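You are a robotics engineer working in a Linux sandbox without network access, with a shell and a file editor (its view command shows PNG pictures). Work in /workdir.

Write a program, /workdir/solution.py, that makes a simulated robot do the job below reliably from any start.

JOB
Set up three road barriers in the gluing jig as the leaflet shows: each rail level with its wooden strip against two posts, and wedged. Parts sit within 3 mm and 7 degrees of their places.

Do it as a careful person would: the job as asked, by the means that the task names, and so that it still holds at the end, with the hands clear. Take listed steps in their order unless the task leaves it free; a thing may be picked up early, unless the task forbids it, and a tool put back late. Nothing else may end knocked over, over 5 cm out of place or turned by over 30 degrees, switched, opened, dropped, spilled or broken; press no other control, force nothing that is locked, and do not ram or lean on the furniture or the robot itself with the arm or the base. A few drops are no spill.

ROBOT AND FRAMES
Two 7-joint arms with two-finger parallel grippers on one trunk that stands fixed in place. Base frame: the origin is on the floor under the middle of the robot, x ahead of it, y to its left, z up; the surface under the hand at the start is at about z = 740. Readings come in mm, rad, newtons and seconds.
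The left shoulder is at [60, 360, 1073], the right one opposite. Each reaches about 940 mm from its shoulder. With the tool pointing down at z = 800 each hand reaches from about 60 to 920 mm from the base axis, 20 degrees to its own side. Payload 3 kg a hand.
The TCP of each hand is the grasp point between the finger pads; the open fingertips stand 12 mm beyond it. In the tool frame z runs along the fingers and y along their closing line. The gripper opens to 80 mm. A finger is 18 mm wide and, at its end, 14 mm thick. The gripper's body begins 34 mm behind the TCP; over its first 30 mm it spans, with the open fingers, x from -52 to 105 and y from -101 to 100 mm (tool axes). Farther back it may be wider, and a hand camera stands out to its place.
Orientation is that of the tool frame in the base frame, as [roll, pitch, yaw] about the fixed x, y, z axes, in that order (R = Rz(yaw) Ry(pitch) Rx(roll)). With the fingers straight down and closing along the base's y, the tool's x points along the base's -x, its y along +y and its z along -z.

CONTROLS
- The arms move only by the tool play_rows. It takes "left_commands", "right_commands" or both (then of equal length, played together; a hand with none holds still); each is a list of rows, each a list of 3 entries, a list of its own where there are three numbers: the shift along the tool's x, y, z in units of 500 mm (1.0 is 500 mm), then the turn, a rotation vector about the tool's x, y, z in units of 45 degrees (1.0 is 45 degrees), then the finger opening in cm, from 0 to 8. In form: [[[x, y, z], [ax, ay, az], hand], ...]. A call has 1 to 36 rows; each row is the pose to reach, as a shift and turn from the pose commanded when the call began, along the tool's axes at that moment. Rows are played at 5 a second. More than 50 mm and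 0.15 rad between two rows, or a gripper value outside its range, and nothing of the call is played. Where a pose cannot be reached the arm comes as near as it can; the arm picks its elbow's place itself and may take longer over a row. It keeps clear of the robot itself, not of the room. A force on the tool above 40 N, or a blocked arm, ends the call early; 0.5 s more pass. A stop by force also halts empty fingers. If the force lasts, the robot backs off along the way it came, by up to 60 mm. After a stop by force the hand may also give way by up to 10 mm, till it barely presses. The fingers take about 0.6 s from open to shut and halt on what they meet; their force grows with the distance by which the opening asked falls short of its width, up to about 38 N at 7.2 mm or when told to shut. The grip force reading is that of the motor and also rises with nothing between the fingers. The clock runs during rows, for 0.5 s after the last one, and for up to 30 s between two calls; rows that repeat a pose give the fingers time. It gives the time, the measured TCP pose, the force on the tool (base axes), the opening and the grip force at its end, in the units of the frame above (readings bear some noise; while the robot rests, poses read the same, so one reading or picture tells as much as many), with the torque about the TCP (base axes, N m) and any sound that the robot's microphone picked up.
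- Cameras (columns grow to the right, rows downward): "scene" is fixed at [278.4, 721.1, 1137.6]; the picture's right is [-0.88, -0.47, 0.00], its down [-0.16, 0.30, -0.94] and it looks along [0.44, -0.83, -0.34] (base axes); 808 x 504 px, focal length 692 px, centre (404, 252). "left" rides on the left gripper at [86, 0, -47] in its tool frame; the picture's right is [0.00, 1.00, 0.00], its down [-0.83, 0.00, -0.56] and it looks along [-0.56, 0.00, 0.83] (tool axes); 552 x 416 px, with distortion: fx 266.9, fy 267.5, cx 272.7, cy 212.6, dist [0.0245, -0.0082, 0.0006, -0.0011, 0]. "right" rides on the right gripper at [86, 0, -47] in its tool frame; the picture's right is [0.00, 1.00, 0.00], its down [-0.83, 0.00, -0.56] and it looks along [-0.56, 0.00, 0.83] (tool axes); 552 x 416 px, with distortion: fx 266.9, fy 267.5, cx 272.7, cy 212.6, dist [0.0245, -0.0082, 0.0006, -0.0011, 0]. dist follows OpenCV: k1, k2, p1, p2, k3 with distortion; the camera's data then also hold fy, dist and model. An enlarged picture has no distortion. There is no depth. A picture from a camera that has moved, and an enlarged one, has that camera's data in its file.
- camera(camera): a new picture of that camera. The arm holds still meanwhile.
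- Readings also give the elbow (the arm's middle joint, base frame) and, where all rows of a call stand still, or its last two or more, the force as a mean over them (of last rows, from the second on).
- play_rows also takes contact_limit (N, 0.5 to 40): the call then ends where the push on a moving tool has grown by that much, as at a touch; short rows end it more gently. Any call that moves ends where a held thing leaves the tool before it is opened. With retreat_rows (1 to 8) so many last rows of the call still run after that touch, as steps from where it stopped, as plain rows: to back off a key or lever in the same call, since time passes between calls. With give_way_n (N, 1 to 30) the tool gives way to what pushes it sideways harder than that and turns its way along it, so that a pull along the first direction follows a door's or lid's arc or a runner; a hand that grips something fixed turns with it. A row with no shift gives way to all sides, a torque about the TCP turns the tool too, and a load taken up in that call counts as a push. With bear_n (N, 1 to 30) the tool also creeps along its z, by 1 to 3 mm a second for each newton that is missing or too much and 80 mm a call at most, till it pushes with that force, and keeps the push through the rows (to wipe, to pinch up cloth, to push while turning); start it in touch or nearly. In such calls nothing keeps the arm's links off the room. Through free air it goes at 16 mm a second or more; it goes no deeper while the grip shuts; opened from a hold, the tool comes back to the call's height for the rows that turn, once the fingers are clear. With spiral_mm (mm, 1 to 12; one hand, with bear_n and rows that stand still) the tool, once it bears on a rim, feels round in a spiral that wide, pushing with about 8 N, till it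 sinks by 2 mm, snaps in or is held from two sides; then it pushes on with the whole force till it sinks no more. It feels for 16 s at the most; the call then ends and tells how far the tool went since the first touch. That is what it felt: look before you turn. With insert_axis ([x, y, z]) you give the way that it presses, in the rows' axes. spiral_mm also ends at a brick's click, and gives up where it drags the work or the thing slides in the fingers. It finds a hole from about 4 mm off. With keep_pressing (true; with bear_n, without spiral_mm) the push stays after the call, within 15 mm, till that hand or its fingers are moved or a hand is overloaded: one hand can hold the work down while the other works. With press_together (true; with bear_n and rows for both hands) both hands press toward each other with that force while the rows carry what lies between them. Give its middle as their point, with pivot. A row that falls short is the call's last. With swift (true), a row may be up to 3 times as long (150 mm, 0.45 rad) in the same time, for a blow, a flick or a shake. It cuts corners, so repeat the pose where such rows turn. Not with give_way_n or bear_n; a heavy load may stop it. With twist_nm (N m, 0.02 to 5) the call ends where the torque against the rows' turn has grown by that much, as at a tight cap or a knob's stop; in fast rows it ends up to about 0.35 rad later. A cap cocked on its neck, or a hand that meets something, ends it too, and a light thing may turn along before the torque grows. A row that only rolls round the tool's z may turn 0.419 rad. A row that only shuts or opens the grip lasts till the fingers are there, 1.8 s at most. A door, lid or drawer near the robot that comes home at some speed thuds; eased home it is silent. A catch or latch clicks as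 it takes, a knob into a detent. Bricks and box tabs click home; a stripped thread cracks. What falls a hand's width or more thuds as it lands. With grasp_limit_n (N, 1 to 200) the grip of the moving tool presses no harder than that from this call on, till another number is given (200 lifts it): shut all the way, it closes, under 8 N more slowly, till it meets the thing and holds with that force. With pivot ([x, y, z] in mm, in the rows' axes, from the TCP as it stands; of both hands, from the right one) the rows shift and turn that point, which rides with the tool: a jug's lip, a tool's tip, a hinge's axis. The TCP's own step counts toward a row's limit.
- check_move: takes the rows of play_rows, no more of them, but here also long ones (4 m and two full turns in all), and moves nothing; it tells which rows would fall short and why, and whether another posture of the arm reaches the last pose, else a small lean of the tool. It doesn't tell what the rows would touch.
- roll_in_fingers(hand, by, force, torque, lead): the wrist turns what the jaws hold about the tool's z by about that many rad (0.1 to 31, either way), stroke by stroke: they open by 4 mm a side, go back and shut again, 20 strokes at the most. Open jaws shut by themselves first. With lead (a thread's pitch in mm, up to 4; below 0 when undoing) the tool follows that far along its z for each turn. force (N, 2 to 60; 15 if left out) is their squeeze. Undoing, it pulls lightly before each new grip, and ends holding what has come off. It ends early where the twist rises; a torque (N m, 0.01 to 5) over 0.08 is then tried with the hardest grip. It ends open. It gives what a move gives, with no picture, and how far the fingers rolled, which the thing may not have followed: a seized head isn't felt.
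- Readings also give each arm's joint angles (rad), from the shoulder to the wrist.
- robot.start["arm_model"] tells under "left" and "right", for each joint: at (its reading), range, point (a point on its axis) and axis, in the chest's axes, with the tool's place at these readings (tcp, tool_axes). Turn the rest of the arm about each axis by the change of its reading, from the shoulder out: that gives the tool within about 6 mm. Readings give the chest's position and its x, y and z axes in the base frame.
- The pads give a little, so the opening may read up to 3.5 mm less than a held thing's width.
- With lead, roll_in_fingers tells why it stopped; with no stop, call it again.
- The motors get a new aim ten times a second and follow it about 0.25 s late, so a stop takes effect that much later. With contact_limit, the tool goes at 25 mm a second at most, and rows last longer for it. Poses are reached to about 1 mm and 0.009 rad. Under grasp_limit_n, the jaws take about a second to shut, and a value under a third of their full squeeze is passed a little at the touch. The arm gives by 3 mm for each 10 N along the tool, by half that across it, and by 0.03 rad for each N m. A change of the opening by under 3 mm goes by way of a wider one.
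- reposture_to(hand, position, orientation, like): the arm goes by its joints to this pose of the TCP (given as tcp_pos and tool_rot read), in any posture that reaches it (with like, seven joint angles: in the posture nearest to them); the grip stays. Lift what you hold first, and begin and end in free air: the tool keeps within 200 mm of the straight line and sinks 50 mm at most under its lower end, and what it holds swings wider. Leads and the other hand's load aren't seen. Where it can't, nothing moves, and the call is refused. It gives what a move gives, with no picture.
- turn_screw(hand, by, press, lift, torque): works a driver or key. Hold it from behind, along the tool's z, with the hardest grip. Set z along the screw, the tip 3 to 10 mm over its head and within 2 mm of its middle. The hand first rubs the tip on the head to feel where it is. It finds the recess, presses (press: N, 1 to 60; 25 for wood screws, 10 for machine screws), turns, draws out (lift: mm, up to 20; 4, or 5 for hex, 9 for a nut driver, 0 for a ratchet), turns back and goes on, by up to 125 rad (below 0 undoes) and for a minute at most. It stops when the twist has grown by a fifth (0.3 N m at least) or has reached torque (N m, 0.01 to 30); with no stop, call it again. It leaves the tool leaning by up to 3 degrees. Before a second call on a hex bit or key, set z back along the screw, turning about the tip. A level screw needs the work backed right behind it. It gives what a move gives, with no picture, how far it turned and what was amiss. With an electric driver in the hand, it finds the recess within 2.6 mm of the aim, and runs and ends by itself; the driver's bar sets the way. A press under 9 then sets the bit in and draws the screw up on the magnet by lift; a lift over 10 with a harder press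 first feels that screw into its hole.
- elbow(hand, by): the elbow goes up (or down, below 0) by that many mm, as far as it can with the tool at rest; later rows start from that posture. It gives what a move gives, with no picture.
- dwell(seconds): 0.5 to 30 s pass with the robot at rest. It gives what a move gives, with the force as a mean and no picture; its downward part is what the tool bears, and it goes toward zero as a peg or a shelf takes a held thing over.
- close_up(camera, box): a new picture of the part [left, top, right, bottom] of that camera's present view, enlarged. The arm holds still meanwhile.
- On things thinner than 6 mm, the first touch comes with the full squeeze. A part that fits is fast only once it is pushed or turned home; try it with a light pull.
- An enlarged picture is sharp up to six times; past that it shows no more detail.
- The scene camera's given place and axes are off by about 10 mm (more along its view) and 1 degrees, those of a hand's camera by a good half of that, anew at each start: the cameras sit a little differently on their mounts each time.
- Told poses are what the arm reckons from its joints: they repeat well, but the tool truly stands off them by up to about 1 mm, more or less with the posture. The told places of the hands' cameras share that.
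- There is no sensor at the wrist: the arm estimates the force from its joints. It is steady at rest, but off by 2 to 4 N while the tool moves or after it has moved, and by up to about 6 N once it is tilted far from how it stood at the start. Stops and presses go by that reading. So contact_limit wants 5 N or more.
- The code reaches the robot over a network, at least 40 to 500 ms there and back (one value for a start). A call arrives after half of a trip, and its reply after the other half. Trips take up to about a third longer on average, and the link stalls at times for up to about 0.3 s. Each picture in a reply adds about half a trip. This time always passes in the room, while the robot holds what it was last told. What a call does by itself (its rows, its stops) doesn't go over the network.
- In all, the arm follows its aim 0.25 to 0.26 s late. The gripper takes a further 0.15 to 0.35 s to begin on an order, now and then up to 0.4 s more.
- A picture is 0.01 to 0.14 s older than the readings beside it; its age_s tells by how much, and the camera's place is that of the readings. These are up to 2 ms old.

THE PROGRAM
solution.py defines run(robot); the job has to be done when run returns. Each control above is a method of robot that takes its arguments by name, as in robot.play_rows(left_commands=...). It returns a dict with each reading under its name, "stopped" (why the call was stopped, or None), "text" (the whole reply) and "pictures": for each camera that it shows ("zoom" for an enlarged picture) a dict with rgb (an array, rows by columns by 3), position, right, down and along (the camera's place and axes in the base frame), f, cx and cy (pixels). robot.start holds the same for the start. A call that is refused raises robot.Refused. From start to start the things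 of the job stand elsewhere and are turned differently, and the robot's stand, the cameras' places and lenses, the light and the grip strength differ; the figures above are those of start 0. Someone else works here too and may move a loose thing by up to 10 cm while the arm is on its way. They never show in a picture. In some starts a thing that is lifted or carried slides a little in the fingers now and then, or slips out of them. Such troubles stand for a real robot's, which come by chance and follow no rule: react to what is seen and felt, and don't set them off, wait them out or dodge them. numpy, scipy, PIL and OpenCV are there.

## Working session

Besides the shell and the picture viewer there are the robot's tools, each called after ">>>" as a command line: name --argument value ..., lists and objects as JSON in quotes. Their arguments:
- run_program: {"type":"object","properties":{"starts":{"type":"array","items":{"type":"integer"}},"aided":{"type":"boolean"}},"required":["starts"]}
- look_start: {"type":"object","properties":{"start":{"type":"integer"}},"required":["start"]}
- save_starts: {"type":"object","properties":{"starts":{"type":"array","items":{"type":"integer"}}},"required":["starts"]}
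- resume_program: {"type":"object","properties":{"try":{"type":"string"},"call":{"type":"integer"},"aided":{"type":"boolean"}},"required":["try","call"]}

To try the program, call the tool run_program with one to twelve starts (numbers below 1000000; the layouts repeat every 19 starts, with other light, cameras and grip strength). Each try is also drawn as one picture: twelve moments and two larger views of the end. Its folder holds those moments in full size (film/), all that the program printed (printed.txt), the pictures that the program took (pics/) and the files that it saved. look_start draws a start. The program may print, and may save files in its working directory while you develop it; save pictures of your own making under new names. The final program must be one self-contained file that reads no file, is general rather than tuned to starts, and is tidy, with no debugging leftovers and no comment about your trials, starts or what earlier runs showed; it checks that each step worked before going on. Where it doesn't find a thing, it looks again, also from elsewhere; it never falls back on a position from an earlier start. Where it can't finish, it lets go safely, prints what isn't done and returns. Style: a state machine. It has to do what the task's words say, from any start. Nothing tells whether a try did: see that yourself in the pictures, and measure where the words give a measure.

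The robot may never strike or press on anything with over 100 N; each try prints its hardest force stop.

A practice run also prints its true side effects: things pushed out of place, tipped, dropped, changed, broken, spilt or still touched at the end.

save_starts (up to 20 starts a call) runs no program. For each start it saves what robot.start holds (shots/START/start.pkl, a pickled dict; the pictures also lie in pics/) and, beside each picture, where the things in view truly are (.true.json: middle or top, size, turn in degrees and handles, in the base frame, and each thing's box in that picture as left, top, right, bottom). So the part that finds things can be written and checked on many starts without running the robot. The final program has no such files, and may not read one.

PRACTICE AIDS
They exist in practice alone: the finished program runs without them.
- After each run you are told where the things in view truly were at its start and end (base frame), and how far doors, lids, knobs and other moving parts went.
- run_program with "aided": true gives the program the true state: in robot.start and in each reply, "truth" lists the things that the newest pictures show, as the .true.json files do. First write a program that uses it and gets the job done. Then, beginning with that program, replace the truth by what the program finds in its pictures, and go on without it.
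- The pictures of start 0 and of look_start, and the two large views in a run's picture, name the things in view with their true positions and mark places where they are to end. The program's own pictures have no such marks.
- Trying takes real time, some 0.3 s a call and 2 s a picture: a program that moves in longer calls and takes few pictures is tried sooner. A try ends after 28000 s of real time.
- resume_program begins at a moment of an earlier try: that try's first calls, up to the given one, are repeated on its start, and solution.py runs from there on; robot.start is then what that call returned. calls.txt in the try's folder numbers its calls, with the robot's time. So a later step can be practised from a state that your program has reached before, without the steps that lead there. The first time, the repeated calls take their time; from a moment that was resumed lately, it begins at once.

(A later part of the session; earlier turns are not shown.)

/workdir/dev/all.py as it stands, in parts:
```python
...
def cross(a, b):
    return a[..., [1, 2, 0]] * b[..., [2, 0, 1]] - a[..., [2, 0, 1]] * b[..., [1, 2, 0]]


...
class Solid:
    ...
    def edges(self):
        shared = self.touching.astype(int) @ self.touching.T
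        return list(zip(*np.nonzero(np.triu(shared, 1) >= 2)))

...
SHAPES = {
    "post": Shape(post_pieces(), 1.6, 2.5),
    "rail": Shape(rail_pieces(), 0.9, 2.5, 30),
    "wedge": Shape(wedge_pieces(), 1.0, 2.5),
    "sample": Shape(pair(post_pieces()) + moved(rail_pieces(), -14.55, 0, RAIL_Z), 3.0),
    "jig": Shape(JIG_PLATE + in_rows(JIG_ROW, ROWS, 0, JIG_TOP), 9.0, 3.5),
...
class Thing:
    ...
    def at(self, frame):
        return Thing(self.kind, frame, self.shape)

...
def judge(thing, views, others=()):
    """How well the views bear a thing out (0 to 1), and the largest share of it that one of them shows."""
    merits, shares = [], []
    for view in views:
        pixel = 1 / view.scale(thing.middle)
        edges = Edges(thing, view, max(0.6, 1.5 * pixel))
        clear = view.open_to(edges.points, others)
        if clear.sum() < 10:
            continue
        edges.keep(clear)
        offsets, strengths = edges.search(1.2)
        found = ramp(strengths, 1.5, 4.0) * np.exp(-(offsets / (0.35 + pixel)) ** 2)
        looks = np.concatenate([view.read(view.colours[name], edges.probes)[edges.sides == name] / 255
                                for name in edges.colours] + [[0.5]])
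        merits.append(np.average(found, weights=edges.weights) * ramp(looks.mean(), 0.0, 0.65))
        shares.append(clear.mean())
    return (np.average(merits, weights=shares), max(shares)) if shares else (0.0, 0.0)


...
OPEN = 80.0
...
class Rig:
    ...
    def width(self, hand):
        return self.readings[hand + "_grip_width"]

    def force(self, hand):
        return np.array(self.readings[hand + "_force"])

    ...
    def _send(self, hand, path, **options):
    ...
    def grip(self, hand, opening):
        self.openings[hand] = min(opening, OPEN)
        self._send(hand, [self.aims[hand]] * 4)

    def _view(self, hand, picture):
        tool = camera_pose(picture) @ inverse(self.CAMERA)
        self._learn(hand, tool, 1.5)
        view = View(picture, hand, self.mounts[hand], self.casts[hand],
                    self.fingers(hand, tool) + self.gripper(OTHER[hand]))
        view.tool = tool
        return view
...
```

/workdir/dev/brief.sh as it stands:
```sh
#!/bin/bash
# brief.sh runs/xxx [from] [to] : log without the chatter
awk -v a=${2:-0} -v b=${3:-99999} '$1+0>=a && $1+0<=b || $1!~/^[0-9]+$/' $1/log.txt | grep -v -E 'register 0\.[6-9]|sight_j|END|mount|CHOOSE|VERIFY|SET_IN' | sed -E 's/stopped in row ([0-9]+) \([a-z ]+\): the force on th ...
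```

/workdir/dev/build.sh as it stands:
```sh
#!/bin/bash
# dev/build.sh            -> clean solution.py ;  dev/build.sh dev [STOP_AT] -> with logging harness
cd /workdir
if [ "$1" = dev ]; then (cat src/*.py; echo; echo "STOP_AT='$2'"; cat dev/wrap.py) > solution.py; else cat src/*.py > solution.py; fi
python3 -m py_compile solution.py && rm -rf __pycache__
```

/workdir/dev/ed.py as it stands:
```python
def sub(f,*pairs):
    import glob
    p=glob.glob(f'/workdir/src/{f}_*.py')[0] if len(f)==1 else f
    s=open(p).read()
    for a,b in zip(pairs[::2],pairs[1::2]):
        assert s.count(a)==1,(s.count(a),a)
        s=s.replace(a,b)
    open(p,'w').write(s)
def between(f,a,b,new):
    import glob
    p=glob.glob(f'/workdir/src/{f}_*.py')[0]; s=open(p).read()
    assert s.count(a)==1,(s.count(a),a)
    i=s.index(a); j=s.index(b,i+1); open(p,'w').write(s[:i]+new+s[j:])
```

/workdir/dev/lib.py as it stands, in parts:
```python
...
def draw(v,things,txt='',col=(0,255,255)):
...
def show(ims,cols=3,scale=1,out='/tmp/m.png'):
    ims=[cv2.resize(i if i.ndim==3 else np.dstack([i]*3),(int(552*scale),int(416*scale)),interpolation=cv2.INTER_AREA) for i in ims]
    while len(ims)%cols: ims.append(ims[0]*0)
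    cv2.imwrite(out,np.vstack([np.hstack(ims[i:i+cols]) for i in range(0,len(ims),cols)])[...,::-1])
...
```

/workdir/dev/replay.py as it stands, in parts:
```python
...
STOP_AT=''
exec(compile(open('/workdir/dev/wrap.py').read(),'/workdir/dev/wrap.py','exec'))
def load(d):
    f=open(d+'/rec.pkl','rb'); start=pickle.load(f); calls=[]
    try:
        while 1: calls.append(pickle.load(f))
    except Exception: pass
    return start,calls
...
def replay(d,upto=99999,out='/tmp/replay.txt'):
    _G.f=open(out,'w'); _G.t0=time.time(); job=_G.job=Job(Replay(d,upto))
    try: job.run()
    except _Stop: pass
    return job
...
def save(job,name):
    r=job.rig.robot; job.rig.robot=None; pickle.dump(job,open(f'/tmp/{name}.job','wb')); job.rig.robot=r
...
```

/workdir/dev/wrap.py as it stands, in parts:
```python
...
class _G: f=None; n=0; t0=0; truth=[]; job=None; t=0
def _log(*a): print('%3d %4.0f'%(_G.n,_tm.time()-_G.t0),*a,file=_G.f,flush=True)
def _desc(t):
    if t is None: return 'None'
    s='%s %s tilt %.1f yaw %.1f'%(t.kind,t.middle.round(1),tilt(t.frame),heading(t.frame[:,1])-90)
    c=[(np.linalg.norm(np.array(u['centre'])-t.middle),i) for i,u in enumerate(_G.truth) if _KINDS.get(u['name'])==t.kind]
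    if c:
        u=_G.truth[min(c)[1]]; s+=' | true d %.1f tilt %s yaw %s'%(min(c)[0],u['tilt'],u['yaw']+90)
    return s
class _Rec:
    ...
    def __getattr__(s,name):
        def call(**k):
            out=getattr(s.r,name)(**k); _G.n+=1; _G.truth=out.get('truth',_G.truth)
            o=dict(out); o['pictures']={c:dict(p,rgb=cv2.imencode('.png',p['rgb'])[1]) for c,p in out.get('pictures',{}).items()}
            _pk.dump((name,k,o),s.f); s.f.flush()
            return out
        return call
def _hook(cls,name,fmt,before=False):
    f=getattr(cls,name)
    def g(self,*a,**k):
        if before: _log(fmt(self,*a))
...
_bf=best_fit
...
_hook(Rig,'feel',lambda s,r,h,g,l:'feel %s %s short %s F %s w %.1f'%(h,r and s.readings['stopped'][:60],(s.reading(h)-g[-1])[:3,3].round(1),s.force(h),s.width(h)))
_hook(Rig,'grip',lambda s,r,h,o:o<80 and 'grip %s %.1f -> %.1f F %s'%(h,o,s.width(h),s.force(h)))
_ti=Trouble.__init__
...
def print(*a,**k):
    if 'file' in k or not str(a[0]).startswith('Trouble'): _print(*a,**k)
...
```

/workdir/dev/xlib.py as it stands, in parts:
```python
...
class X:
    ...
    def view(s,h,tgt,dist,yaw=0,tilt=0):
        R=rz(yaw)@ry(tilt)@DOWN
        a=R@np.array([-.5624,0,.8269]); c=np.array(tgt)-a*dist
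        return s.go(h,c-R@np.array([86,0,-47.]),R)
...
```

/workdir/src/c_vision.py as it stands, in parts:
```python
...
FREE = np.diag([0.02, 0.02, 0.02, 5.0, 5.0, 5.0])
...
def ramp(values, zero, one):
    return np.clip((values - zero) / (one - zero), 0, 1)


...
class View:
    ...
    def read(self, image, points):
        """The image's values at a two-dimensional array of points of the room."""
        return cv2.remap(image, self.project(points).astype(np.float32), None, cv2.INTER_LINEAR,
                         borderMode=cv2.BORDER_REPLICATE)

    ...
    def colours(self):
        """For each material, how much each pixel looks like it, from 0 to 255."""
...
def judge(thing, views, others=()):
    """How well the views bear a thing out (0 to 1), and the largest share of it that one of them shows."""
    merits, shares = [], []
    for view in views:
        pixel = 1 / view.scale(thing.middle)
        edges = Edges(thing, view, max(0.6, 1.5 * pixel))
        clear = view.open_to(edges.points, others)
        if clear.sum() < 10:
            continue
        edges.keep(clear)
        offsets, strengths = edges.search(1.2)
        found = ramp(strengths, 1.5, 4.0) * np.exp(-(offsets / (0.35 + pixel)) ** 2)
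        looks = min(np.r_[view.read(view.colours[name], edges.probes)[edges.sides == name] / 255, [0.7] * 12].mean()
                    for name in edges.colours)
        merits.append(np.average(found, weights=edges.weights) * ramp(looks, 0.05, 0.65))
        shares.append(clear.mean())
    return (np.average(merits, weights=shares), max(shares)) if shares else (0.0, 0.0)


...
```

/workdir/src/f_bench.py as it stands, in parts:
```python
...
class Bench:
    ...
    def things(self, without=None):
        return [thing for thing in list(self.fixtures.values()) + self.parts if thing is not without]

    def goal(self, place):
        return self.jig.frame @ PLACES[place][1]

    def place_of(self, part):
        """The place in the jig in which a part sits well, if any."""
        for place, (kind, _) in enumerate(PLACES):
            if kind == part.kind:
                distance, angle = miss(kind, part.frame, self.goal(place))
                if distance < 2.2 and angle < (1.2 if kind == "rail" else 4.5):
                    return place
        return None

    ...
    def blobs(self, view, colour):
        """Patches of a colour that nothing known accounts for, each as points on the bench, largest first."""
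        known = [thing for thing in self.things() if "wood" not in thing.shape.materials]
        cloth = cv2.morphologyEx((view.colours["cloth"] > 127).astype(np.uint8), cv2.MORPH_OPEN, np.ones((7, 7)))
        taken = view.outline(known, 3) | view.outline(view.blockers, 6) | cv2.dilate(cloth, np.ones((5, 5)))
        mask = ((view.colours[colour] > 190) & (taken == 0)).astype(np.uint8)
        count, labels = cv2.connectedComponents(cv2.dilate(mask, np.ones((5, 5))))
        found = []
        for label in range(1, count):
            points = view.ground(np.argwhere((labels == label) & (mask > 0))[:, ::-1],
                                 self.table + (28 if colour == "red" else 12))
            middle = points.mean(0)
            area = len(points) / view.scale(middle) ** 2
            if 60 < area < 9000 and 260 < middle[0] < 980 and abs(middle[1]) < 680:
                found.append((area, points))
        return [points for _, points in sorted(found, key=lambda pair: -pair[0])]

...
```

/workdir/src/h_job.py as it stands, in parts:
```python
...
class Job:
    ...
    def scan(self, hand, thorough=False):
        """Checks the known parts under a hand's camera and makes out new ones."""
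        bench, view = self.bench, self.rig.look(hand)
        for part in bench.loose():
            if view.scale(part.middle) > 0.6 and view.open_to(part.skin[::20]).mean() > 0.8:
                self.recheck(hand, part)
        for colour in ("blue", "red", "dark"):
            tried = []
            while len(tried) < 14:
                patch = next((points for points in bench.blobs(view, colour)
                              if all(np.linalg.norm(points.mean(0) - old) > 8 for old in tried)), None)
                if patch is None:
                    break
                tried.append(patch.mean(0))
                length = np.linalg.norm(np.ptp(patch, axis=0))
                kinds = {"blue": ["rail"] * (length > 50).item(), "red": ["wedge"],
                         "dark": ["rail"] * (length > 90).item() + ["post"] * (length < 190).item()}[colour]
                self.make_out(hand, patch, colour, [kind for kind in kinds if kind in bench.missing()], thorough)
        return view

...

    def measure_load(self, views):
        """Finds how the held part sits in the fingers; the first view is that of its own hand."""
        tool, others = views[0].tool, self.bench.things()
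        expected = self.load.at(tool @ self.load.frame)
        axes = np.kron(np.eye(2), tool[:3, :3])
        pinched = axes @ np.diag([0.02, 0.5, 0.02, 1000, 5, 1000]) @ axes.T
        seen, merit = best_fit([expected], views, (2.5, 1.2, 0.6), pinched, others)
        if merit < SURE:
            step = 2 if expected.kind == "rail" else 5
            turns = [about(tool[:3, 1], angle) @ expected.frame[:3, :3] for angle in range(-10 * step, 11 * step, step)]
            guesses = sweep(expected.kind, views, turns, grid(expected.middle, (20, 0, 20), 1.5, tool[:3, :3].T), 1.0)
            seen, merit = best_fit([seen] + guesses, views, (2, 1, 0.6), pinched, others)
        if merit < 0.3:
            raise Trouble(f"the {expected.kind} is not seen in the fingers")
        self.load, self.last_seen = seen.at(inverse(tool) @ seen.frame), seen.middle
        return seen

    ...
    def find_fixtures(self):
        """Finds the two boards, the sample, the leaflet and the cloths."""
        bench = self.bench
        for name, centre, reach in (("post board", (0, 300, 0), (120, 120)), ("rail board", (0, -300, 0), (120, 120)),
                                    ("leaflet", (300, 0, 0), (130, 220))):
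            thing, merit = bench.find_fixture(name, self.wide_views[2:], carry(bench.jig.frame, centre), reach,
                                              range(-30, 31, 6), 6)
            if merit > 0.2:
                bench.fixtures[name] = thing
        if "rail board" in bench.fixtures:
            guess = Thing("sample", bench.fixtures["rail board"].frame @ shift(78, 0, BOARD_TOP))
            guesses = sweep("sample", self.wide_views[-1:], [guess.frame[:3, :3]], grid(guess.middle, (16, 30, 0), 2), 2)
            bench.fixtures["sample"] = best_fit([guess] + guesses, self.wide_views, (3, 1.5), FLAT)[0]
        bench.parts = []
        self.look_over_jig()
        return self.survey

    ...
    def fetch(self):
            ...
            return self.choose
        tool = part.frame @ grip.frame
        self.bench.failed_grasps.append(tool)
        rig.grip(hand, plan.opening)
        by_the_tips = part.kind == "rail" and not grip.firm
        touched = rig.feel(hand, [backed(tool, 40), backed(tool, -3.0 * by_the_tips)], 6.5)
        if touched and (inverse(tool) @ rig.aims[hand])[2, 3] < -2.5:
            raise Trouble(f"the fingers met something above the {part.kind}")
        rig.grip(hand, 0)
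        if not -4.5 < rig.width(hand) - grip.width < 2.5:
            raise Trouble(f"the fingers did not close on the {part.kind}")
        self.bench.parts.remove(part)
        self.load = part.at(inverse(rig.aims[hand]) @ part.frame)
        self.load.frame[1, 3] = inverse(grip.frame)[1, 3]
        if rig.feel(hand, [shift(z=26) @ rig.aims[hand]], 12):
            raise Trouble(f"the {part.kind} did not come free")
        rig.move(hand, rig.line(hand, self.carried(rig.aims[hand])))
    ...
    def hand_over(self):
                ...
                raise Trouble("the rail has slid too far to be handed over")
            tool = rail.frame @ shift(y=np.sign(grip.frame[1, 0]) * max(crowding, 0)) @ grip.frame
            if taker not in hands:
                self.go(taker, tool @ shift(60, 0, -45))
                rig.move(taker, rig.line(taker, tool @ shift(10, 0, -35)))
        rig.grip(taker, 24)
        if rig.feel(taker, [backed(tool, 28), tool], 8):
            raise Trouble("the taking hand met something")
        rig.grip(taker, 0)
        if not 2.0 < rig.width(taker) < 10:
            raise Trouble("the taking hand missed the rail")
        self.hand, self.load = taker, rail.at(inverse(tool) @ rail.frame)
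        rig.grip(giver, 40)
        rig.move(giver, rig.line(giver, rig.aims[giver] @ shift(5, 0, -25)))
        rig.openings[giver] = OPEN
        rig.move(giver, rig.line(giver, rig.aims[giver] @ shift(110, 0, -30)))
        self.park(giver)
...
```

View /workdir/runs/012_start8/film.png

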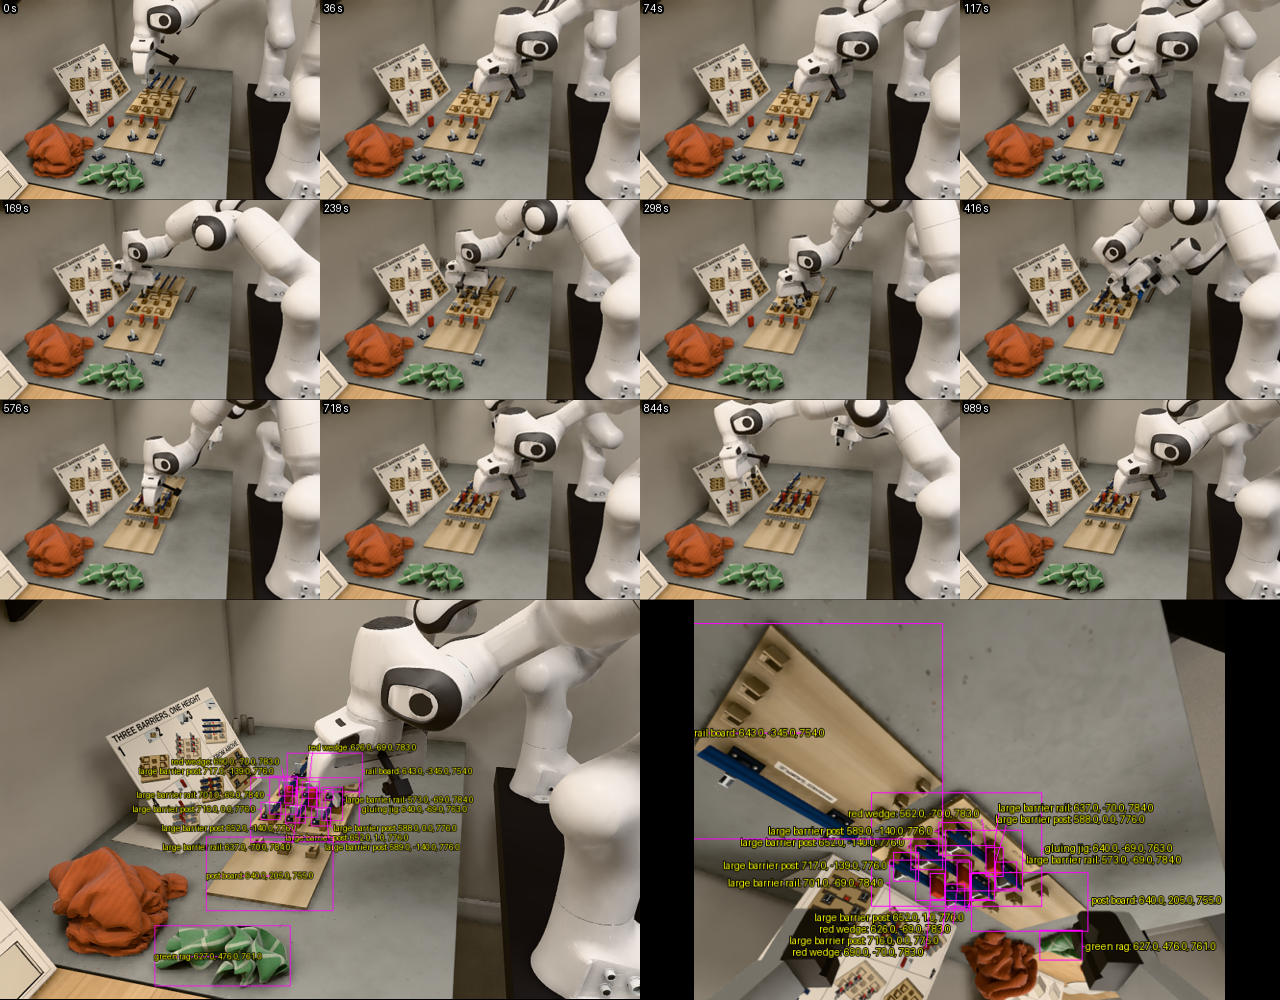

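```bash
cd /workdir; export OMP_NUM_THREADS=1; cat > /tmp/t.py <<'E'
exec(open('/workdir/dev/replay.py').read())
start,calls=load('runs/012_start8')
for i,(n,k,o) in enumerate(calls):
    if o.get('stopped') and 'as was asked' not in o['stopped'] or 'sound' in o.get('text','') : print(i+1,n,o['stopped'],o['left_tcp_pos'],o['right_tcp_pos'],o['left_force'],o['right_force'],[l for l in o['text'].split('\n') if 'sound' in l])
E
python3 /tmp/t.py; dev/brief.sh runs/012_start8 600 | tail -5; cat runs/012_start8/printed.txt; tail -3 runs/012_start8/calls.txt
cat >> dev/replay.py <<'E'
FITS=[]
_bf2=best_fit
def best_fit(guesses,views,reaches,hold=FREE,others=()):
    r=_bf(guesses,views,reaches,hold,others); who=sys._getframe(1).f_code.co_name
    if who!='refit':
        FITS.append((_G.n,who,guesses[0].at(guesses[0].frame),list(views),[o.at(o.frame) for o in others],r[0].at(r[0].frame),r[1])); _log('    ',who,'%.2f'%r[1],_desc(r[0]))
    return r
def keep_fits(name,ns):
    F=[f for f in FITS if f[0] in ns]
    for f in F:
        for v in f[3]: v._layers={}
    pickle.dump(F,open(f'/tmp/{name}.fits','wb'))
def get_fits(name):
    F=pickle.load(open(f'/tmp/{name}.fits','rb'))
    for f in F:
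        for t in [f[2],f[5]]+f[4]: t.shape=SHAPES[t.kind]
        for v in f[3]: v._colours=None
    return F
def quiet():
    global best_fit
    best_fit=_bf; _G.f=open('/tmp/quiet.txt','w')
E
cat > /tmp/t.py <<'E'
exec(open('/workdir/dev/replay.py').read())
job=replay('runs/012_start8',416); save(job,'s8'); keep_fits('a',(222,237,360,415,274,310))
F=get_fits('a'); ims=[]
for n,who,g,views,others,r,m in F:
    if (who,n) in(('recheck',222),('measure_load',360)) or who=='look_over_jig' and m<.45:
        ims+=[draw(v,[r],'%d %.2f'%(n,judge(r,[v],others)[0])) for v in views]
show(ims,3,.9)
E
rm -f /tmp/m.png; time python3 /tmp/t.py
```

```text
228 play_rows stopped in row 8 (right hand): the held thing left the tool; the commanded pose is now the measured one [429.4, 320.0, 1006.7] [679.4, -203.0, 837.9] [0.4, -0.3, -0.2] [-1.3, 0.7, 1.4] []
266 play_rows stopped in row 1 (right hand): the force on the tool passed its limit at 40 N (the readings are from after the stop); the commanded pose is now the measured one [429.4, 318.4, 1007.3] [639.4, -332.1, 760.8] [-0.3, 0.6, 0.4] [-0.7, 0.7, 1.9] []
618 867 recognise rail at [771. 553. 752.]: 0.24 rail [783.6 565.5 743.3] tilt 90.0 yaw -89.7 | true d 641.1 tilt 0 yaw 0.0
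621 871 recognise rail at [523. -83. 752.]: 0.05 rail [513.9 -64.9 749.2] tilt 42.2 yaw -179.9 | true d 68.7 tilt 0 yaw 0.0
621 884 TROUBLE no rail can be brought to its place
621 884 FINISH
621 884 UNLOAD
Not done: 1 of 3 rails are not in place.
real s 890 troubles 10
620 972.8 s camera
621 972.9 s close_up
622 989.1 s play_rows
real	1m18.247s
user	1m17.044s
sys	0m1.835s
```

View /tmp/m.png

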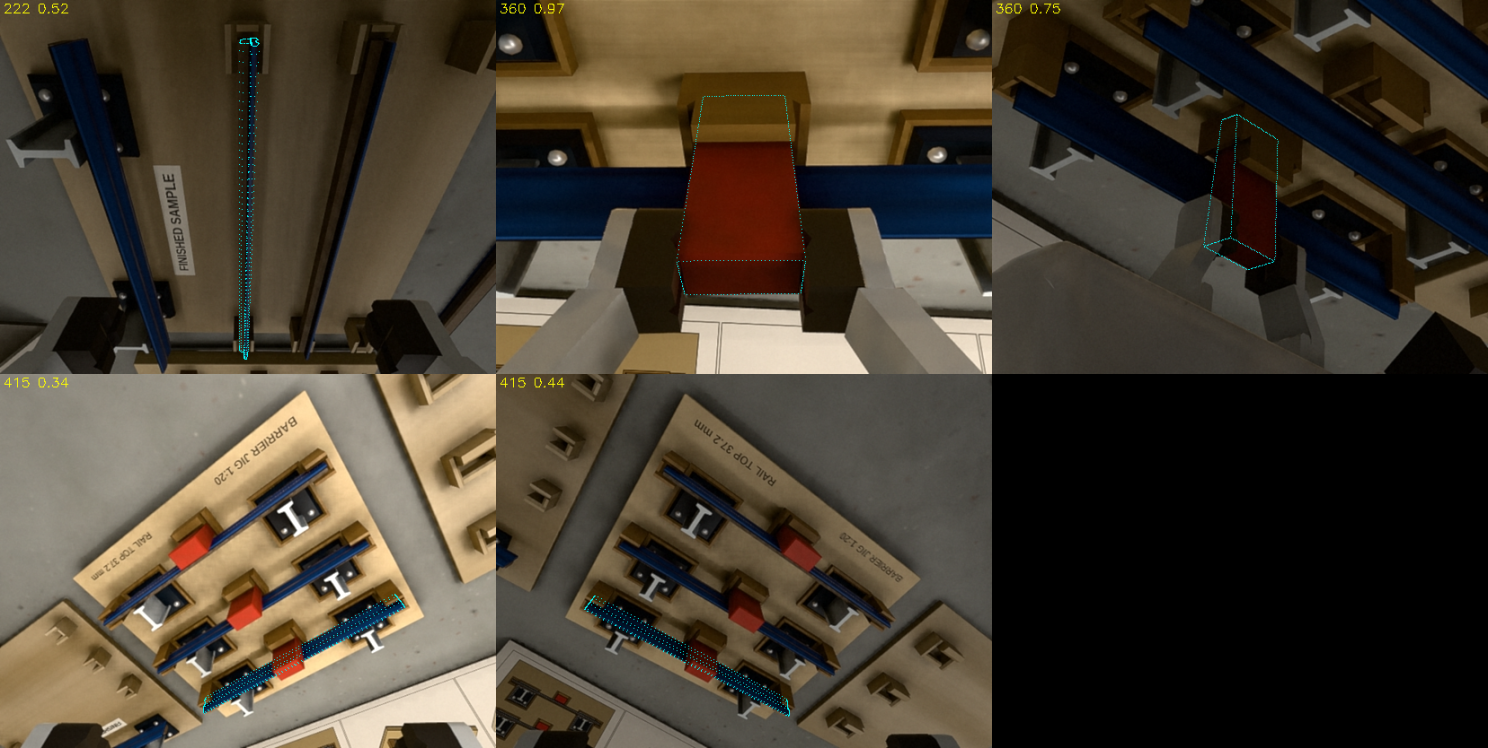

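```bash
cd /workdir; export OMP_NUM_THREADS=1; cat > /tmp/e.py <<'E'
exec(open('/workdir/dev/ed.py').read())
sub('c','''        looks = min(np.r_[view.read(view.colours[name], edges.probes)[edges.sides == name] / 255, [0.7] * 12].mean()
                    for name in edges.colours)
        merits.append(np.average(found, weights=edges.weights) * ramp(looks, 0.05, 0.65))
''','''        looks = np.concatenate([view.read(view.colours[name], edges.probes)[edges.sides == name] / 255
                                for name in edges.colours] + [[0.5]])
        merits.append(np.average(found, weights=edges.weights) * ramp(looks.mean(), 0.05, 0.65))
''')
sub('e','''        self.openings[hand] = min(opening, OPEN)
        self._send(hand, [self.aims[hand]] * 4)
''','''        self.openings[hand] = min(opening, OPEN)
        self._send(hand, [self.aims[hand]] * 4)

    def shut(self, hand):
        """Closes the fingers softly, then squeezes with their full force."""
        self.openings[hand] = 0
        for limit in (7, 200):
            self._send(hand, [self.aims[hand]] * 4, grasp_limit_n=limit)
''')
sub('h','rig.grip(hand, 0)','rig.shut(hand)','rig.grip(taker, 0)','rig.shut(taker)','np.diag([0.02, 0.5, 0.02, 1000, 5, 1000])','np.diag([0.2, 1.0, 0.2, 6000, 2000, 6000])',
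'(length > 50).item()','(length > 62).item()')
sub('f','''                if distance < 2.2 and angle < (1.2 if kind == "rail" else 4.5):
''','''                ends_off = np.linalg.norm(cross(part.frame[:3, 1], self.goal(place)[:3, 1])) * part.shape.high[1]
                if distance < 2.4 and angle < 5.5 and ends_off < 2.0:
''','''        known = [thing for thing in self.things() if "wood" not in thing.shape.materials]
''','''        alike_in_colour = {colour, "paper"} | ({"red"} if colour == "dark" else set())
        known = [thing for thing in self.things() if alike_in_colour & set(thing.shape.materials)]
''')
sub('/workdir/dev/wrap.py','''_hook(Rig,'grip',lambda s,r,h,o:o<80 and 'grip %s %.1f -> %.1f F %s'%(h,o,s.width(h),s.force(h)))''','''_hook(Rig,'shut',lambda s,r,h:'shut %s -> %.1f F %s grip %s'%(h,s.width(h),s.force(h),s.readings[h+'_grasp_force']))''',
'''            _pk.dump((name,k,o),s.f); s.f.flush()
''','''            _pk.dump((name,k,o),s.f); s.f.flush()
            if out.get('stopped') and 'as was asked' not in out['stopped']: _log('STOP',out['stopped'][:110])
            for l in out.get('text','').split('\\n'):
                if 'sound' in l or 'short' in l or 'reach' in l: _log('SAID',l[:160])
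''')
E
python3 /tmp/e.py; dev/build.sh dev
cat > dev/states.sh <<'E'
#!/bin/bash
for d in "$@"; do echo "== $d"; grep -E '^ *[0-9]+ +[0-9]+ (FETCH|TROUBLE|SURVEY|SEARCH|INSPECT|UNLOAD|PUT|STOP|SAID|Traceback)' $d/log.txt | sed -E 's/ +/ /g; s/\[ /[/g; s/ \]/]/g; s/\.[0-9]?([] ])/\1/g; s/ tilt [0-9]+ yaw [-0-9]+ cost/ cost/; s/ goal \[[^]]*\]//; s/\| true //; s/^ ?([0-9]+) [0-9]+ /\1 /; s/FETCH //; s/ tilt 0 yaw -?[0-9]+//; s/ grip .* open/ open/; s/ lean 0//' | cut -c1-150; done
E
chmod +x dev/states.sh; df -h /workdir | tail -1; du -sh runs/012_start8
```

```text
/dev/vda        252G  2.8G   79G   4% /
187M	runs/012_start8
```

>>> run_program --starts '[0,1,2,3]' --aided true

```text
start 0: the program ran to its end; ended at 282 s after 152 calls; force stops 0; side effects: none; picture: runs/013_start0/film.png
truly, at the start (base frame, mm): gluing jig middle [740.0, -120.0, 763.0], turned -90.0 degrees; large barrier post middle [602.0, 284.0, 759.0], turned -3.0 degrees; large barrier post middle [654.0, 135.0, 767.0], turned 52.0 degrees; large barrier rail middle [612.0, -476.0, 743.0], turned 88.0 degrees; red wedge middle [673.0, 80.0, 774.0], turned -90.0 degrees; large barrier post middle [819.0, 334.0, 759.0], turned 165.0 degrees; large barrier post middle [740.0, 153.0, 767.0], turned -88.0 degrees; large barrier rail middle [679.0, -441.0, 751.0], turned 89.0 degrees; red wedge middle [738.0, 80.0, 774.0], turned -89.0 degrees; large barrier post middle [815.0, 257.0, 767.0], turned 85.0 degrees; large barrier post middle [810.0, 153.0, 767.0], turned -94.0 degrees; large barrier rail middle [747.0, -397.0, 764.0], turned -91.0 degrees; red wedge middle [756.0, 83.0, 774.0], turned -82.0 degrees; green rag middle [727.0, 426.0, 761.0], its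 own corners [[732.0, 486.0, 742.0], [645.0, 451.0, 742.0], [802.0, 447.0, 764.0], [829.0, 438.0, 741.0]], 24% lying open; post board middle [740.0, 155.0, 755.0], turned -90.0 degrees; rail board middle [742.0, -396.0, 754.0], turned -91.0 degrees
truly, at the end (base frame, mm): gluing jig middle [740.0, -120.0, 763.0], turned -90.0 degrees; large barrier post middle [602.0, 284.0, 759.0], turned -3.0 degrees; large barrier post middle [816.0, -190.0, 776.0], turned 90.0 degrees; large barrier rail middle [612.0, -476.0, 743.0], turned 88.0 degrees; red wedge middle [673.0, 80.0, 774.0], turned -90.0 degrees; large barrier post middle [819.0, 334.0, 759.0], turned 165.0 degrees; large barrier post middle [740.0, 153.0, 767.0], turned -88.0 degrees; large barrier rail middle [679.0, -441.0, 751.0], turned 89.0 degrees; red wedge middle [738.0, 80.0, 774.0], turned -89.0 degrees; large barrier post middle [815.0, 257.0, 767.0], turned 85.0 degrees; large barrier post middle [810.0, 153.0, 767.0], turned -94.0 degrees; large barrier rail middle [747.0, -397.0, 764.0], turned -91.0 degrees; red wedge middle [756.0, 83.0, 774.0], turned -82.0 degrees; green rag middle [727.0, 426.0, 761.0], its own corners [[732.0, 486.0, 742.0], [645.0, 451.0, 742.0], [802.0, 447.0, 764.0], [829.0, 438.0, 741.0]], 24% lying open; rail board middle [742.0, -396.0, 754.0], turned -91.0 degrees; post board middle [740.0, 155.0, 755.0], turned -90.0 degrees
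Not done: 5 of 6 posts are not in place.
Not done: 3 of 3 rails are not in place.
Not done: 3 of 3 wedges are not in place.
real s 261 troubles 10

start 1: the program ran to its end; ended at 135 s after 93 calls; force stops 0; side effects: none; picture: runs/013_start1/film.png
truly, at the start (base frame, mm): gluing jig middle [740.0, -70.0, 763.0], turned -90.0 degrees; large barrier post middle [568.0, 366.0, 759.0], turned 122.0 degrees; large barrier post middle [599.0, 215.0, 759.0], turned -17.0 degrees; large barrier rail middle [556.0, -260.0, 743.0], turned 78.0 degrees; red wedge middle [644.0, 115.0, 774.0], turned 44.0 degrees; large barrier post middle [697.0, 381.0, 759.0], turned 157.0 degrees; large barrier post middle [740.0, 203.0, 767.0], turned -88.0 degrees; large barrier rail middle [697.0, -352.0, 764.0], turned -80.0 degrees; red wedge middle [710.0, 140.0, 774.0], turned -145.0 degrees; large barrier post middle [776.0, 382.0, 759.0], turned -31.0 degrees; large barrier post middle [797.0, 196.0, 767.0], turned -173.0 degrees; large barrier rail middle [741.0, -344.0, 764.0], turned -80.0 degrees; red wedge middle [828.0, 134.0, 774.0], turned -98.0 degrees; rail board middle [737.0, -345.0, 754.0], turned -80.0 degrees; finished sample barrier middle [813.0, -332.0, 767.0], turned -80.0 degrees; post board middle [740.0, 205.0, 755.0], turned -90.0 degrees
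truly, at the end (base frame, mm): gluing jig middle [740.0, -70.0, 763.0], turned -90.0 degrees; large barrier post middle [568.0, 366.0, 759.0], turned 122.0 degrees; large barrier post middle [599.0, 215.0, 759.0], turned -17.0 degrees; large barrier rail middle [556.0, -260.0, 743.0], turned 78.0 degrees; red wedge middle [644.0, 115.0, 774.0], turned 44.0 degrees; large barrier post middle [697.0, 381.0, 759.0], turned 157.0 degrees; large barrier post middle [740.0, 203.0, 767.0], turned -88.0 degrees; large barrier rail middle [697.0, -352.0, 764.0], turned -80.0 degrees; red wedge middle [710.0, 140.0, 774.0], turned -145.0 degrees; large barrier post middle [776.0, 382.0, 759.0], turned -31.0 degrees; large barrier post middle [797.0, 196.0, 767.0], turned -173.0 degrees; large barrier rail middle [741.0, -344.0, 764.0], turned -80.0 degrees; red wedge middle [828.0, 134.0, 774.0], turned -98.0 degrees; rail board middle [737.0, -345.0, 754.0], turned -80.0 degrees; green rag middle [727.0, 476.0, 761.0], its own corners [[731.0, 537.0, 742.0], [645.0, 501.0, 742.0], [801.0, 497.0, 764.0], [829.0, 489.0, 741.0]], 24% lying open; post board middle [740.0, 205.0, 755.0], turned -90.0 degrees
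Not done: 6 of 6 posts are not in place.
Not done: 3 of 3 rails are not in place.
Not done: 3 of 3 wedges are not in place.
real s 132 troubles 10

start 2: the program ran to its end; ended at 869 s after 527 calls; force stops 0; side effects: none; picture: runs/013_start2/film.png
truly, at the start (base frame, mm): gluing jig middle [690.0, -70.0, 763.0], turned -90.0 degrees; large barrier post middle [610.0, 311.0, 767.0], turned 10.0 degrees; large barrier post middle [575.0, 242.0, 765.0], turned -138.0 degrees; large barrier rail middle [563.0, -363.0, 748.0], turned 102.0 degrees; red wedge middle [565.0, 69.0, 747.0], turned 78.0 degrees; large barrier post middle [680.0, 322.0, 765.0], turned 31.0 degrees; large barrier post middle [690.0, 203.0, 767.0], turned -88.0 degrees; large barrier rail middle [649.0, -372.0, 764.0], turned -86.0 degrees; red wedge middle [665.0, 141.0, 774.0], turned -99.0 degrees; large barrier post middle [790.0, 359.0, 759.0], turned -102.0 degrees; large barrier post middle [831.0, 202.0, 759.0], turned -48.0 degrees; large barrier rail middle [694.0, -369.0, 764.0], turned -86.0 degrees; red wedge middle [731.0, 120.0, 774.0], turned 127.0 degrees; post board middle [690.0, 205.0, 755.0], turned -90.0 degrees; finished sample barrier middle [767.0, -364.0, 767.0], turned -86.0 degrees; rail board middle [689.0, -369.0, 754.0], turned -86.0 degrees
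truly, at the end (base frame, mm): gluing jig middle [690.0, -70.0, 763.0], turned -90.0 degrees; large barrier post middle [766.0, 0.0, 776.0], turned -90.0 degrees; large barrier post middle [766.0, -140.0, 776.0], turned -90.0 degrees; large barrier rail middle [623.0, -70.0, 784.0], turned 90.0 degrees; red wedge middle [612.0, -70.0, 783.0], turned -90.0 degrees; large barrier post middle [702.0, -140.0, 776.0], turned -90.0 degrees; large barrier post middle [638.0, 0.0, 776.0], turned -90.0 degrees; large barrier rail middle [687.0, -70.0, 784.0], turned -90.0 degrees; red wedge middle [741.0, -70.0, 783.0], turned -90.0 degrees; large barrier post middle [638.0, -140.0, 776.0], turned 90.0 degrees; large barrier post middle [702.0, 0.0, 776.0], turned -90.0 degrees; large barrier rail middle [751.0, -70.0, 784.0], turned -90.0 degrees; red wedge middle [676.0, -69.0, 783.0], turned -90.0 degrees; rail board middle [687.0, -370.0, 754.0], turned -87.0 degrees; green rag middle [677.0, 476.0, 761.0], its own corners [[681.0, 537.0, 742.0], [595.0, 501.0, 742.0], [751.0, 497.0, 764.0], [779.0, 489.0, 741.0]], 24% lying open; post board middle [690.0, 205.0, 755.0], turned -90.0 degrees
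All three barriers are set up and wedged.
real s 768 troubles 1

start 3: the program ran to its end; ended at 779 s after 470 calls; force stops 0; side effects: jig rail is still touched; picture: runs/013_start3/film.png
truly, at the start (base frame, mm): gluing jig middle [649.0, -67.0, 763.0], turned -94.0 degrees; large barrier post middle [483.0, 293.0, 759.0], turned -51.0 degrees; large barrier post middle [514.0, 212.0, 763.0], turned 115.0 degrees; large barrier rail middle [457.0, -323.0, 743.0], turned 126.0 degrees; red wedge middle [461.0, 181.0, 766.0], turned -44.0 degrees; large barrier post middle [629.0, 362.0, 759.0], turned 108.0 degrees; large barrier post middle [640.0, 203.0, 767.0], turned -88.0 degrees; large barrier rail middle [603.0, -376.0, 764.0], turned -94.0 degrees; red wedge middle [677.0, 112.0, 774.0], turned 104.0 degrees; large barrier post middle [747.0, 332.0, 763.0], turned -130.0 degrees; large barrier post middle [727.0, 189.0, 767.0], turned 112.0 degrees; large barrier rail middle [648.0, -379.0, 764.0], turned -94.0 degrees; red wedge middle [788.0, 134.0, 745.0], turned 108.0 degrees; post board middle [640.0, 205.0, 755.0], turned -90.0 degrees; green rag middle [627.0, 476.0, 761.0], its own corners [[631.0, 537.0, 742.0], [545.0, 501.0, 742.0], [701.0, 497.0, 764.0], [729.0, 489.0, 741.0]], 24% lying open; rail board middle [643.0, -379.0, 754.0], turned -94.0 degrees
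truly, at the end (base frame, mm): gluing jig middle [665.0, 48.0, 763.0], turned -82.0 degrees; large barrier post middle [750.0, -11.0, 776.0], turned -82.0 degrees; large barrier post middle [603.0, 110.0, 776.0], turned 98.0 degrees; large barrier rail middle [457.0, -323.0, 743.0], turned 126.0 degrees; red wedge middle [461.0, 181.0, 766.0], turned -44.0 degrees; large barrier post middle [686.0, -20.0, 776.0], turned 98.0 degrees; large barrier post middle [667.0, 119.0, 776.0], turned -82.0 degrees; large barrier rail middle [486.0, -17.0, 743.0], turned -46.0 degrees; red wedge middle [673.0, 184.0, 774.0], turned 114.0 degrees; large barrier post middle [623.0, -28.0, 776.0], turned 98.0 degrees; large barrier post middle [730.0, 128.0, 776.0], turned 98.0 degrees; large barrier rail middle [477.0, 3.0, 862.0], turned -90.0 degrees; red wedge middle [794.0, 137.0, 745.0], turned 106.0 degrees; finished sample barrier middle [504.0, 34.0, 771.0], turned -135.0 degrees; post board middle [622.0, 275.0, 755.0], turned -82.0 degrees; rail board middle [643.0, -379.0, 754.0], turned -95.0 degrees
Not done: 3 of 3 rails are not in place.
Not done: 3 of 3 wedges are not in place.
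real s 692 troubles 10
```

```bash
cd /workdir; dev/states.sh runs/013_start{0,1,2,3}
```

```text
== runs/013_start0
40 SURVEY
117 right post [655 135 767] d 1 cost 3 open 36 place 0
142 right post [604 283 759] d 2 cost 35 open 36 lean 45 place 1
142 TROUBLE no clear way for the arm
143 SEARCH
143 right post [604 283 759] d 2 cost 35 open 36 lean 45 place 1
143 TROUBLE no clear way for the arm
144 SEARCH
144 right post [604 283 759] d 2 cost 35 open 36 lean 45 place 1
144 TROUBLE no clear way for the arm
145 SEARCH
145 right post [604 283 759] d 2 cost 35 open 36 lean 45 place 1
145 TROUBLE no clear way for the arm
146 SEARCH
146 right post [604 283 759] d 2 cost 35 open 36 lean 45 place 1
146 TROUBLE no clear way for the arm
147 SEARCH
147 right post [604 283 759] d 2 cost 35 open 36 lean 45 place 1
147 TROUBLE no clear way for the arm
148 SEARCH
148 right post [604 283 759] d 2 cost 35 open 36 lean 45 place 1
148 TROUBLE no clear way for the arm
149 SEARCH
149 right post [604 283 759] d 2 cost 35 open 36 lean 45 place 1
149 TROUBLE no clear way for the arm
150 SEARCH
150 right post [604 283 759] d 2 cost 35 open 36 lean 45 place 1
150 TROUBLE no clear way for the arm
151 SEARCH
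151 right post [604 283 759] d 2 cost 35 open 36 lean 45 place 1
151 TROUBLE no clear way for the arm
151 UNLOAD
== runs/013_start1
40 SURVEY
78 right post [600 214 759] d 1 cost 27 open 36 lean 45 place 0
81 SAID right hand out of reach, approached as far as the arm can: row 1 (row 1: the arm would meet the other arm; short by 27 mm and 0.105 rad)
81 TROUBLE the right arm fell short of its aim
82 SAID right hand out of reach, approached as far as the arm can: row 1 (row 1: the arm would meet the other arm; short by 8 mm and 0 rad)
82 TROUBLE the right arm fell short of its aim
83 SAID right hand out of reach, approached as far as the arm can: row 1 (row 1: the arm would meet the other arm; short by 8 mm and 0 rad)
83 TROUBLE the right arm fell short of its aim
84 SAID right hand out of reach, approached as far as the arm can: row 1 (row 1: the arm would meet the other arm; short by 8 mm and 0 rad)
84 TROUBLE the right arm fell short of its aim
85 SAID right hand out of reach, approached as far as the arm can: row 1 (row 1: the arm would meet the other arm; short by 8 mm and 0 rad)
85 TROUBLE the right arm fell short of its aim
86 SAID right hand out of reach, approached as far as the arm can: row 1 (row 1: the arm would meet the other arm; short by 8 mm and 0 rad)
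86 TROUBLE the right arm fell short of its aim
87 SAID right hand out of reach, approached as far as the arm can: row 1 (row 1: the arm would meet the other arm; short by 8 mm and 0 rad)
87 TROUBLE the right arm fell short of its aim
88 SAID right hand out of reach, approached as far as the arm can: row 1 (row 1: the arm would meet the other arm; short by 8 mm and 0 rad)
88 TROUBLE the right arm fell short of its aim
89 SAID right hand out of reach, approached as far as the arm can: row 1 (row 1: the arm would meet the other arm; short by 8 mm and 0 rad)
89 TROUBLE the right arm fell short of its aim
90 SAID right hand out of reach, approached as far as the arm can: row 1 (row 1: the arm would meet the other arm; short by 8 mm and 0 rad)
90 TROUBLE the right arm fell short of its aim
91 SAID right hand out of reach, approached as far as the arm can: row 1 (row 1: the arm would meet the other arm; short by 8 mm and 0 rad)
91 TROUBLE the right arm fell short of its aim
91 UNLOAD
== runs/013_start2
40 SURVEY
74 right post [575 241 765] tilt 14 yaw -48 d 0 cost 5 open 36 lean 14 place 0
99 left post [609 311 767] d 0 cost 5 open 36 lean 10 place 1
123 left post [679 321 766] tilt 16 yaw -58 d 1 cost 7 open 36 lean 18 place 2
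146 left post [830 202 759] d 0 cost 5 open 36 place 3
169 left post [789 358 759] d 0 cost 6 open 36 lean 10 place 4
194 right rail [563 -363 747] tilt 98 yaw 12 d 0 cost 79 open 35 lean 9 place None
204 STOP stopped in row 18 (right hand): the held thing left the tool; the commanded pose is now the measured one
204 TROUBLE the right arm was stopped: stopped in row 18 (right hand): the held thing left the tool; the commanded pose is now the measured one
207 SEARCH
213 right post [563 -380 756] tilt 103 yaw -176 d 252 cost 52 open 25 lean 1 place None
215 SEARCH
227 right post [632 -204 773] tilt 39 yaw -249 d 64 cost 65 open 25 lean 18 place None
229 SEARCH
250 right post [636 -191 775] tilt 63 yaw -256 d 51 cost 87 open 43 lean 38 place None
253 right post [645 -178 764] tilt 97 yaw -269 d 40 cost 59 open 53 lean 8 place None
256 right post [623 -210 752] tilt 121 yaw -2 d 75 cost 59 open 53 lean 3 place None
258 left post [623 -206 756] tilt 103 yaw -89 d 71 cost 72 open 25 lean 14 place None
262 SEARCH
290 SURVEY
316 left post [689 203 767] d 0 cost 3 open 36 place 5
341 right rail [693 -369 765] d 1 cost 4 open 21 place 6
365 right rail [647 -372 765] d 1 cost 4 open 21 place 7
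390 right rail [433 25 744] tilt 90 yaw -26 d 1 cost 50 open 35 place 8 HANDOVER
428 right wedge [664 141 774] d 1 cost 4 open 38 place 9
453 left wedge [729 120 774] d 1 cost 7 open 38 place 10
478 left wedge [564 69 747] tilt 90 yaw -191 d 0 cost 69 open 38 lean 40 place None
484 STOP stopped in row 3 (left hand): the held thing left the tool; the commanded pose is now the measured one
498 left wedge [500 20 766] d 1 cost 4 open 38 place 11
521 INSPECT
526 UNLOAD
== runs/013_start3
40 SURVEY
77 right post [483 292 759] d 1 cost 6 open 36 lean 10 place 0
81 right post [482 295 759] d 2 cost 6 open 36 lean 10 place 0
90 STOP stopped in row 19 (right hand): the held thing left the tool; the commanded pose is now the measured one
90 TROUBLE the right arm was stopped: stopped in row 19 (right hand): the held thing left the tool; the commanded pose is now the measured one
93 SEARCH
98 right post [667 -69 776] d 1 cost 7 open 36 place 0
121 left post [728 188 767] d 1 cost 3 open 36 place 1
145 left post [630 361 759] d 1 cost 3 open 36 place 2
168 left post [642 203 766] d 2 cost 4 open 36 place 3
191 left post [748 331 764] tilt 15 yaw -219 d 2 cost 4 open 36 lean 16 place 4
216 left post [515 211 761] tilt 10 yaw 24 d 2 cost 8 open 36 lean 10 place 5
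239 right rail [648 -379 765] d 1 cost 4 open 21 place 6
242 right rail [603 -375 765] d 1 cost 4 open 21 place 6
251 STOP stopped in row 13 (right hand): the held thing left the tool; the commanded pose is now the measured one
251 TROUBLE the right arm was stopped: stopped in row 13 (right hand): the held thing left the tool; the commanded pose is now the measured one
254 SEARCH
266 right rail [714 -143 758] tilt 81 yaw -176 d 12 cost 39 open 35 lean 9 place 6 HANDOVER
269 right rail [720 -151 751] tilt 91 yaw -172 d 3 cost 41 open 35 lean 3 place 6 HANDOVER
294 TROUBLE the jig is not where it was
295 PUT_AWAY
295 UNLOAD
340 SURVEY
362 right rail [649 -374 751] d 13 cost 4 open 21 lean 1 place 6
365 right rail [713 -397 752] d 69 cost 4 open 21 place 6
367 right rail [705 -378 758] tilt 5 yaw -4 d 58 cost 5 open 21 lean 6 place 6
369 right rail [710 -382 756] tilt 12 yaw -5 d 64 cost 5 open 21 lean 12 place 6
371 right rail [710 -382 759] tilt 8 yaw -5 d 63 cost 5 open 21 lean 8 place 6
373 right rail [707 -382 774] tilt 7 yaw -4 d 61 cost 5 open 21 lean 8 place 6
406 TROUBLE the rail does not go into its place
407 PUT_AWAY
407 UNLOAD
413 SEARCH
419 right rail [648 -377 760] tilt 6 yaw -4 d 4 cost 5 open 21 lean 6 place 6
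429 SAID right hand out of reach, approached as far as the arm can: row 15 (row 15: joint 1 at its end (1 is at the shoulder); short by 20 mm and 0.01
429 TROUBLE the right arm fell short of its aim
430 PUT_AWAY
440 right rail [444 -141 744] tilt 90 yaw -60 d 2 cost 40 open 35 place 6 HANDOVER
462 STOP stopped in row 11 (right hand): the arm was blocked; the commanded pose is now the measured one
462 TROUBLE the right arm was stopped: stopped in row 11 (right hand): the arm was blocked; the commanded pose is now the measured one
463 PUT_AWAY
464 STOP stopped in row 3 (right hand): the arm was blocked (forearm on something outside); the commanded pose is now t
464 TROUBLE the right arm was stopped: stopped in row 3 (right hand): the arm was blocked (forearm on something outside); the commanded pose is now th
464 PUT_AWAY
465 STOP stopped in row 2 (right hand): the arm was blocked (forearm on something outside); the commanded pose is now t
465 TROUBLE the right arm was stopped: stopped in row 2 (right hand): the arm was blocked (forearm on something outside); the commanded pose is now th
465 PUT_AWAY
466 STOP stopped in row 2 (right hand): the arm was blocked (forearm on something outside); the commanded pose is now t
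466 TROUBLE the right arm was stopped: stopped in row 2 (right hand): the arm was blocked (forearm on something outside); the commanded pose is now th
466 PUT_AWAY
467 STOP stopped in row 2 (right hand): the arm was blocked (forearm on something outside); the commanded pose is now t
467 TROUBLE the right arm was stopped: stopped in row 2 (right hand): the arm was blocked (forearm on something outside); the commanded pose is now th
467 UNLOAD
468 STOP stopped in row 2 (right hand): the arm was blocked (forearm on something outside); the commanded pose is now t
468 TROUBLE the right arm was stopped: stopped in row 2 (right hand): the arm was blocked (forearm on something outside); the commanded pose is now th
469 STOP stopped in row 2 (right hand): the arm was blocked; the commanded pose is now the measured one
469 TROUBLE the left arm was stopped: stopped in row 2 (right hand): the arm was blocked; the commanded pose is now the measured one
470 STOP stopped in row 2 (right hand): the arm was blocked (forearm on something outside); the commanded pose is now t
470 TROUBLE the right arm was stopped: stopped in row 2 (right hand): the arm was blocked (forearm on something outside); the commanded pose is now th
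```

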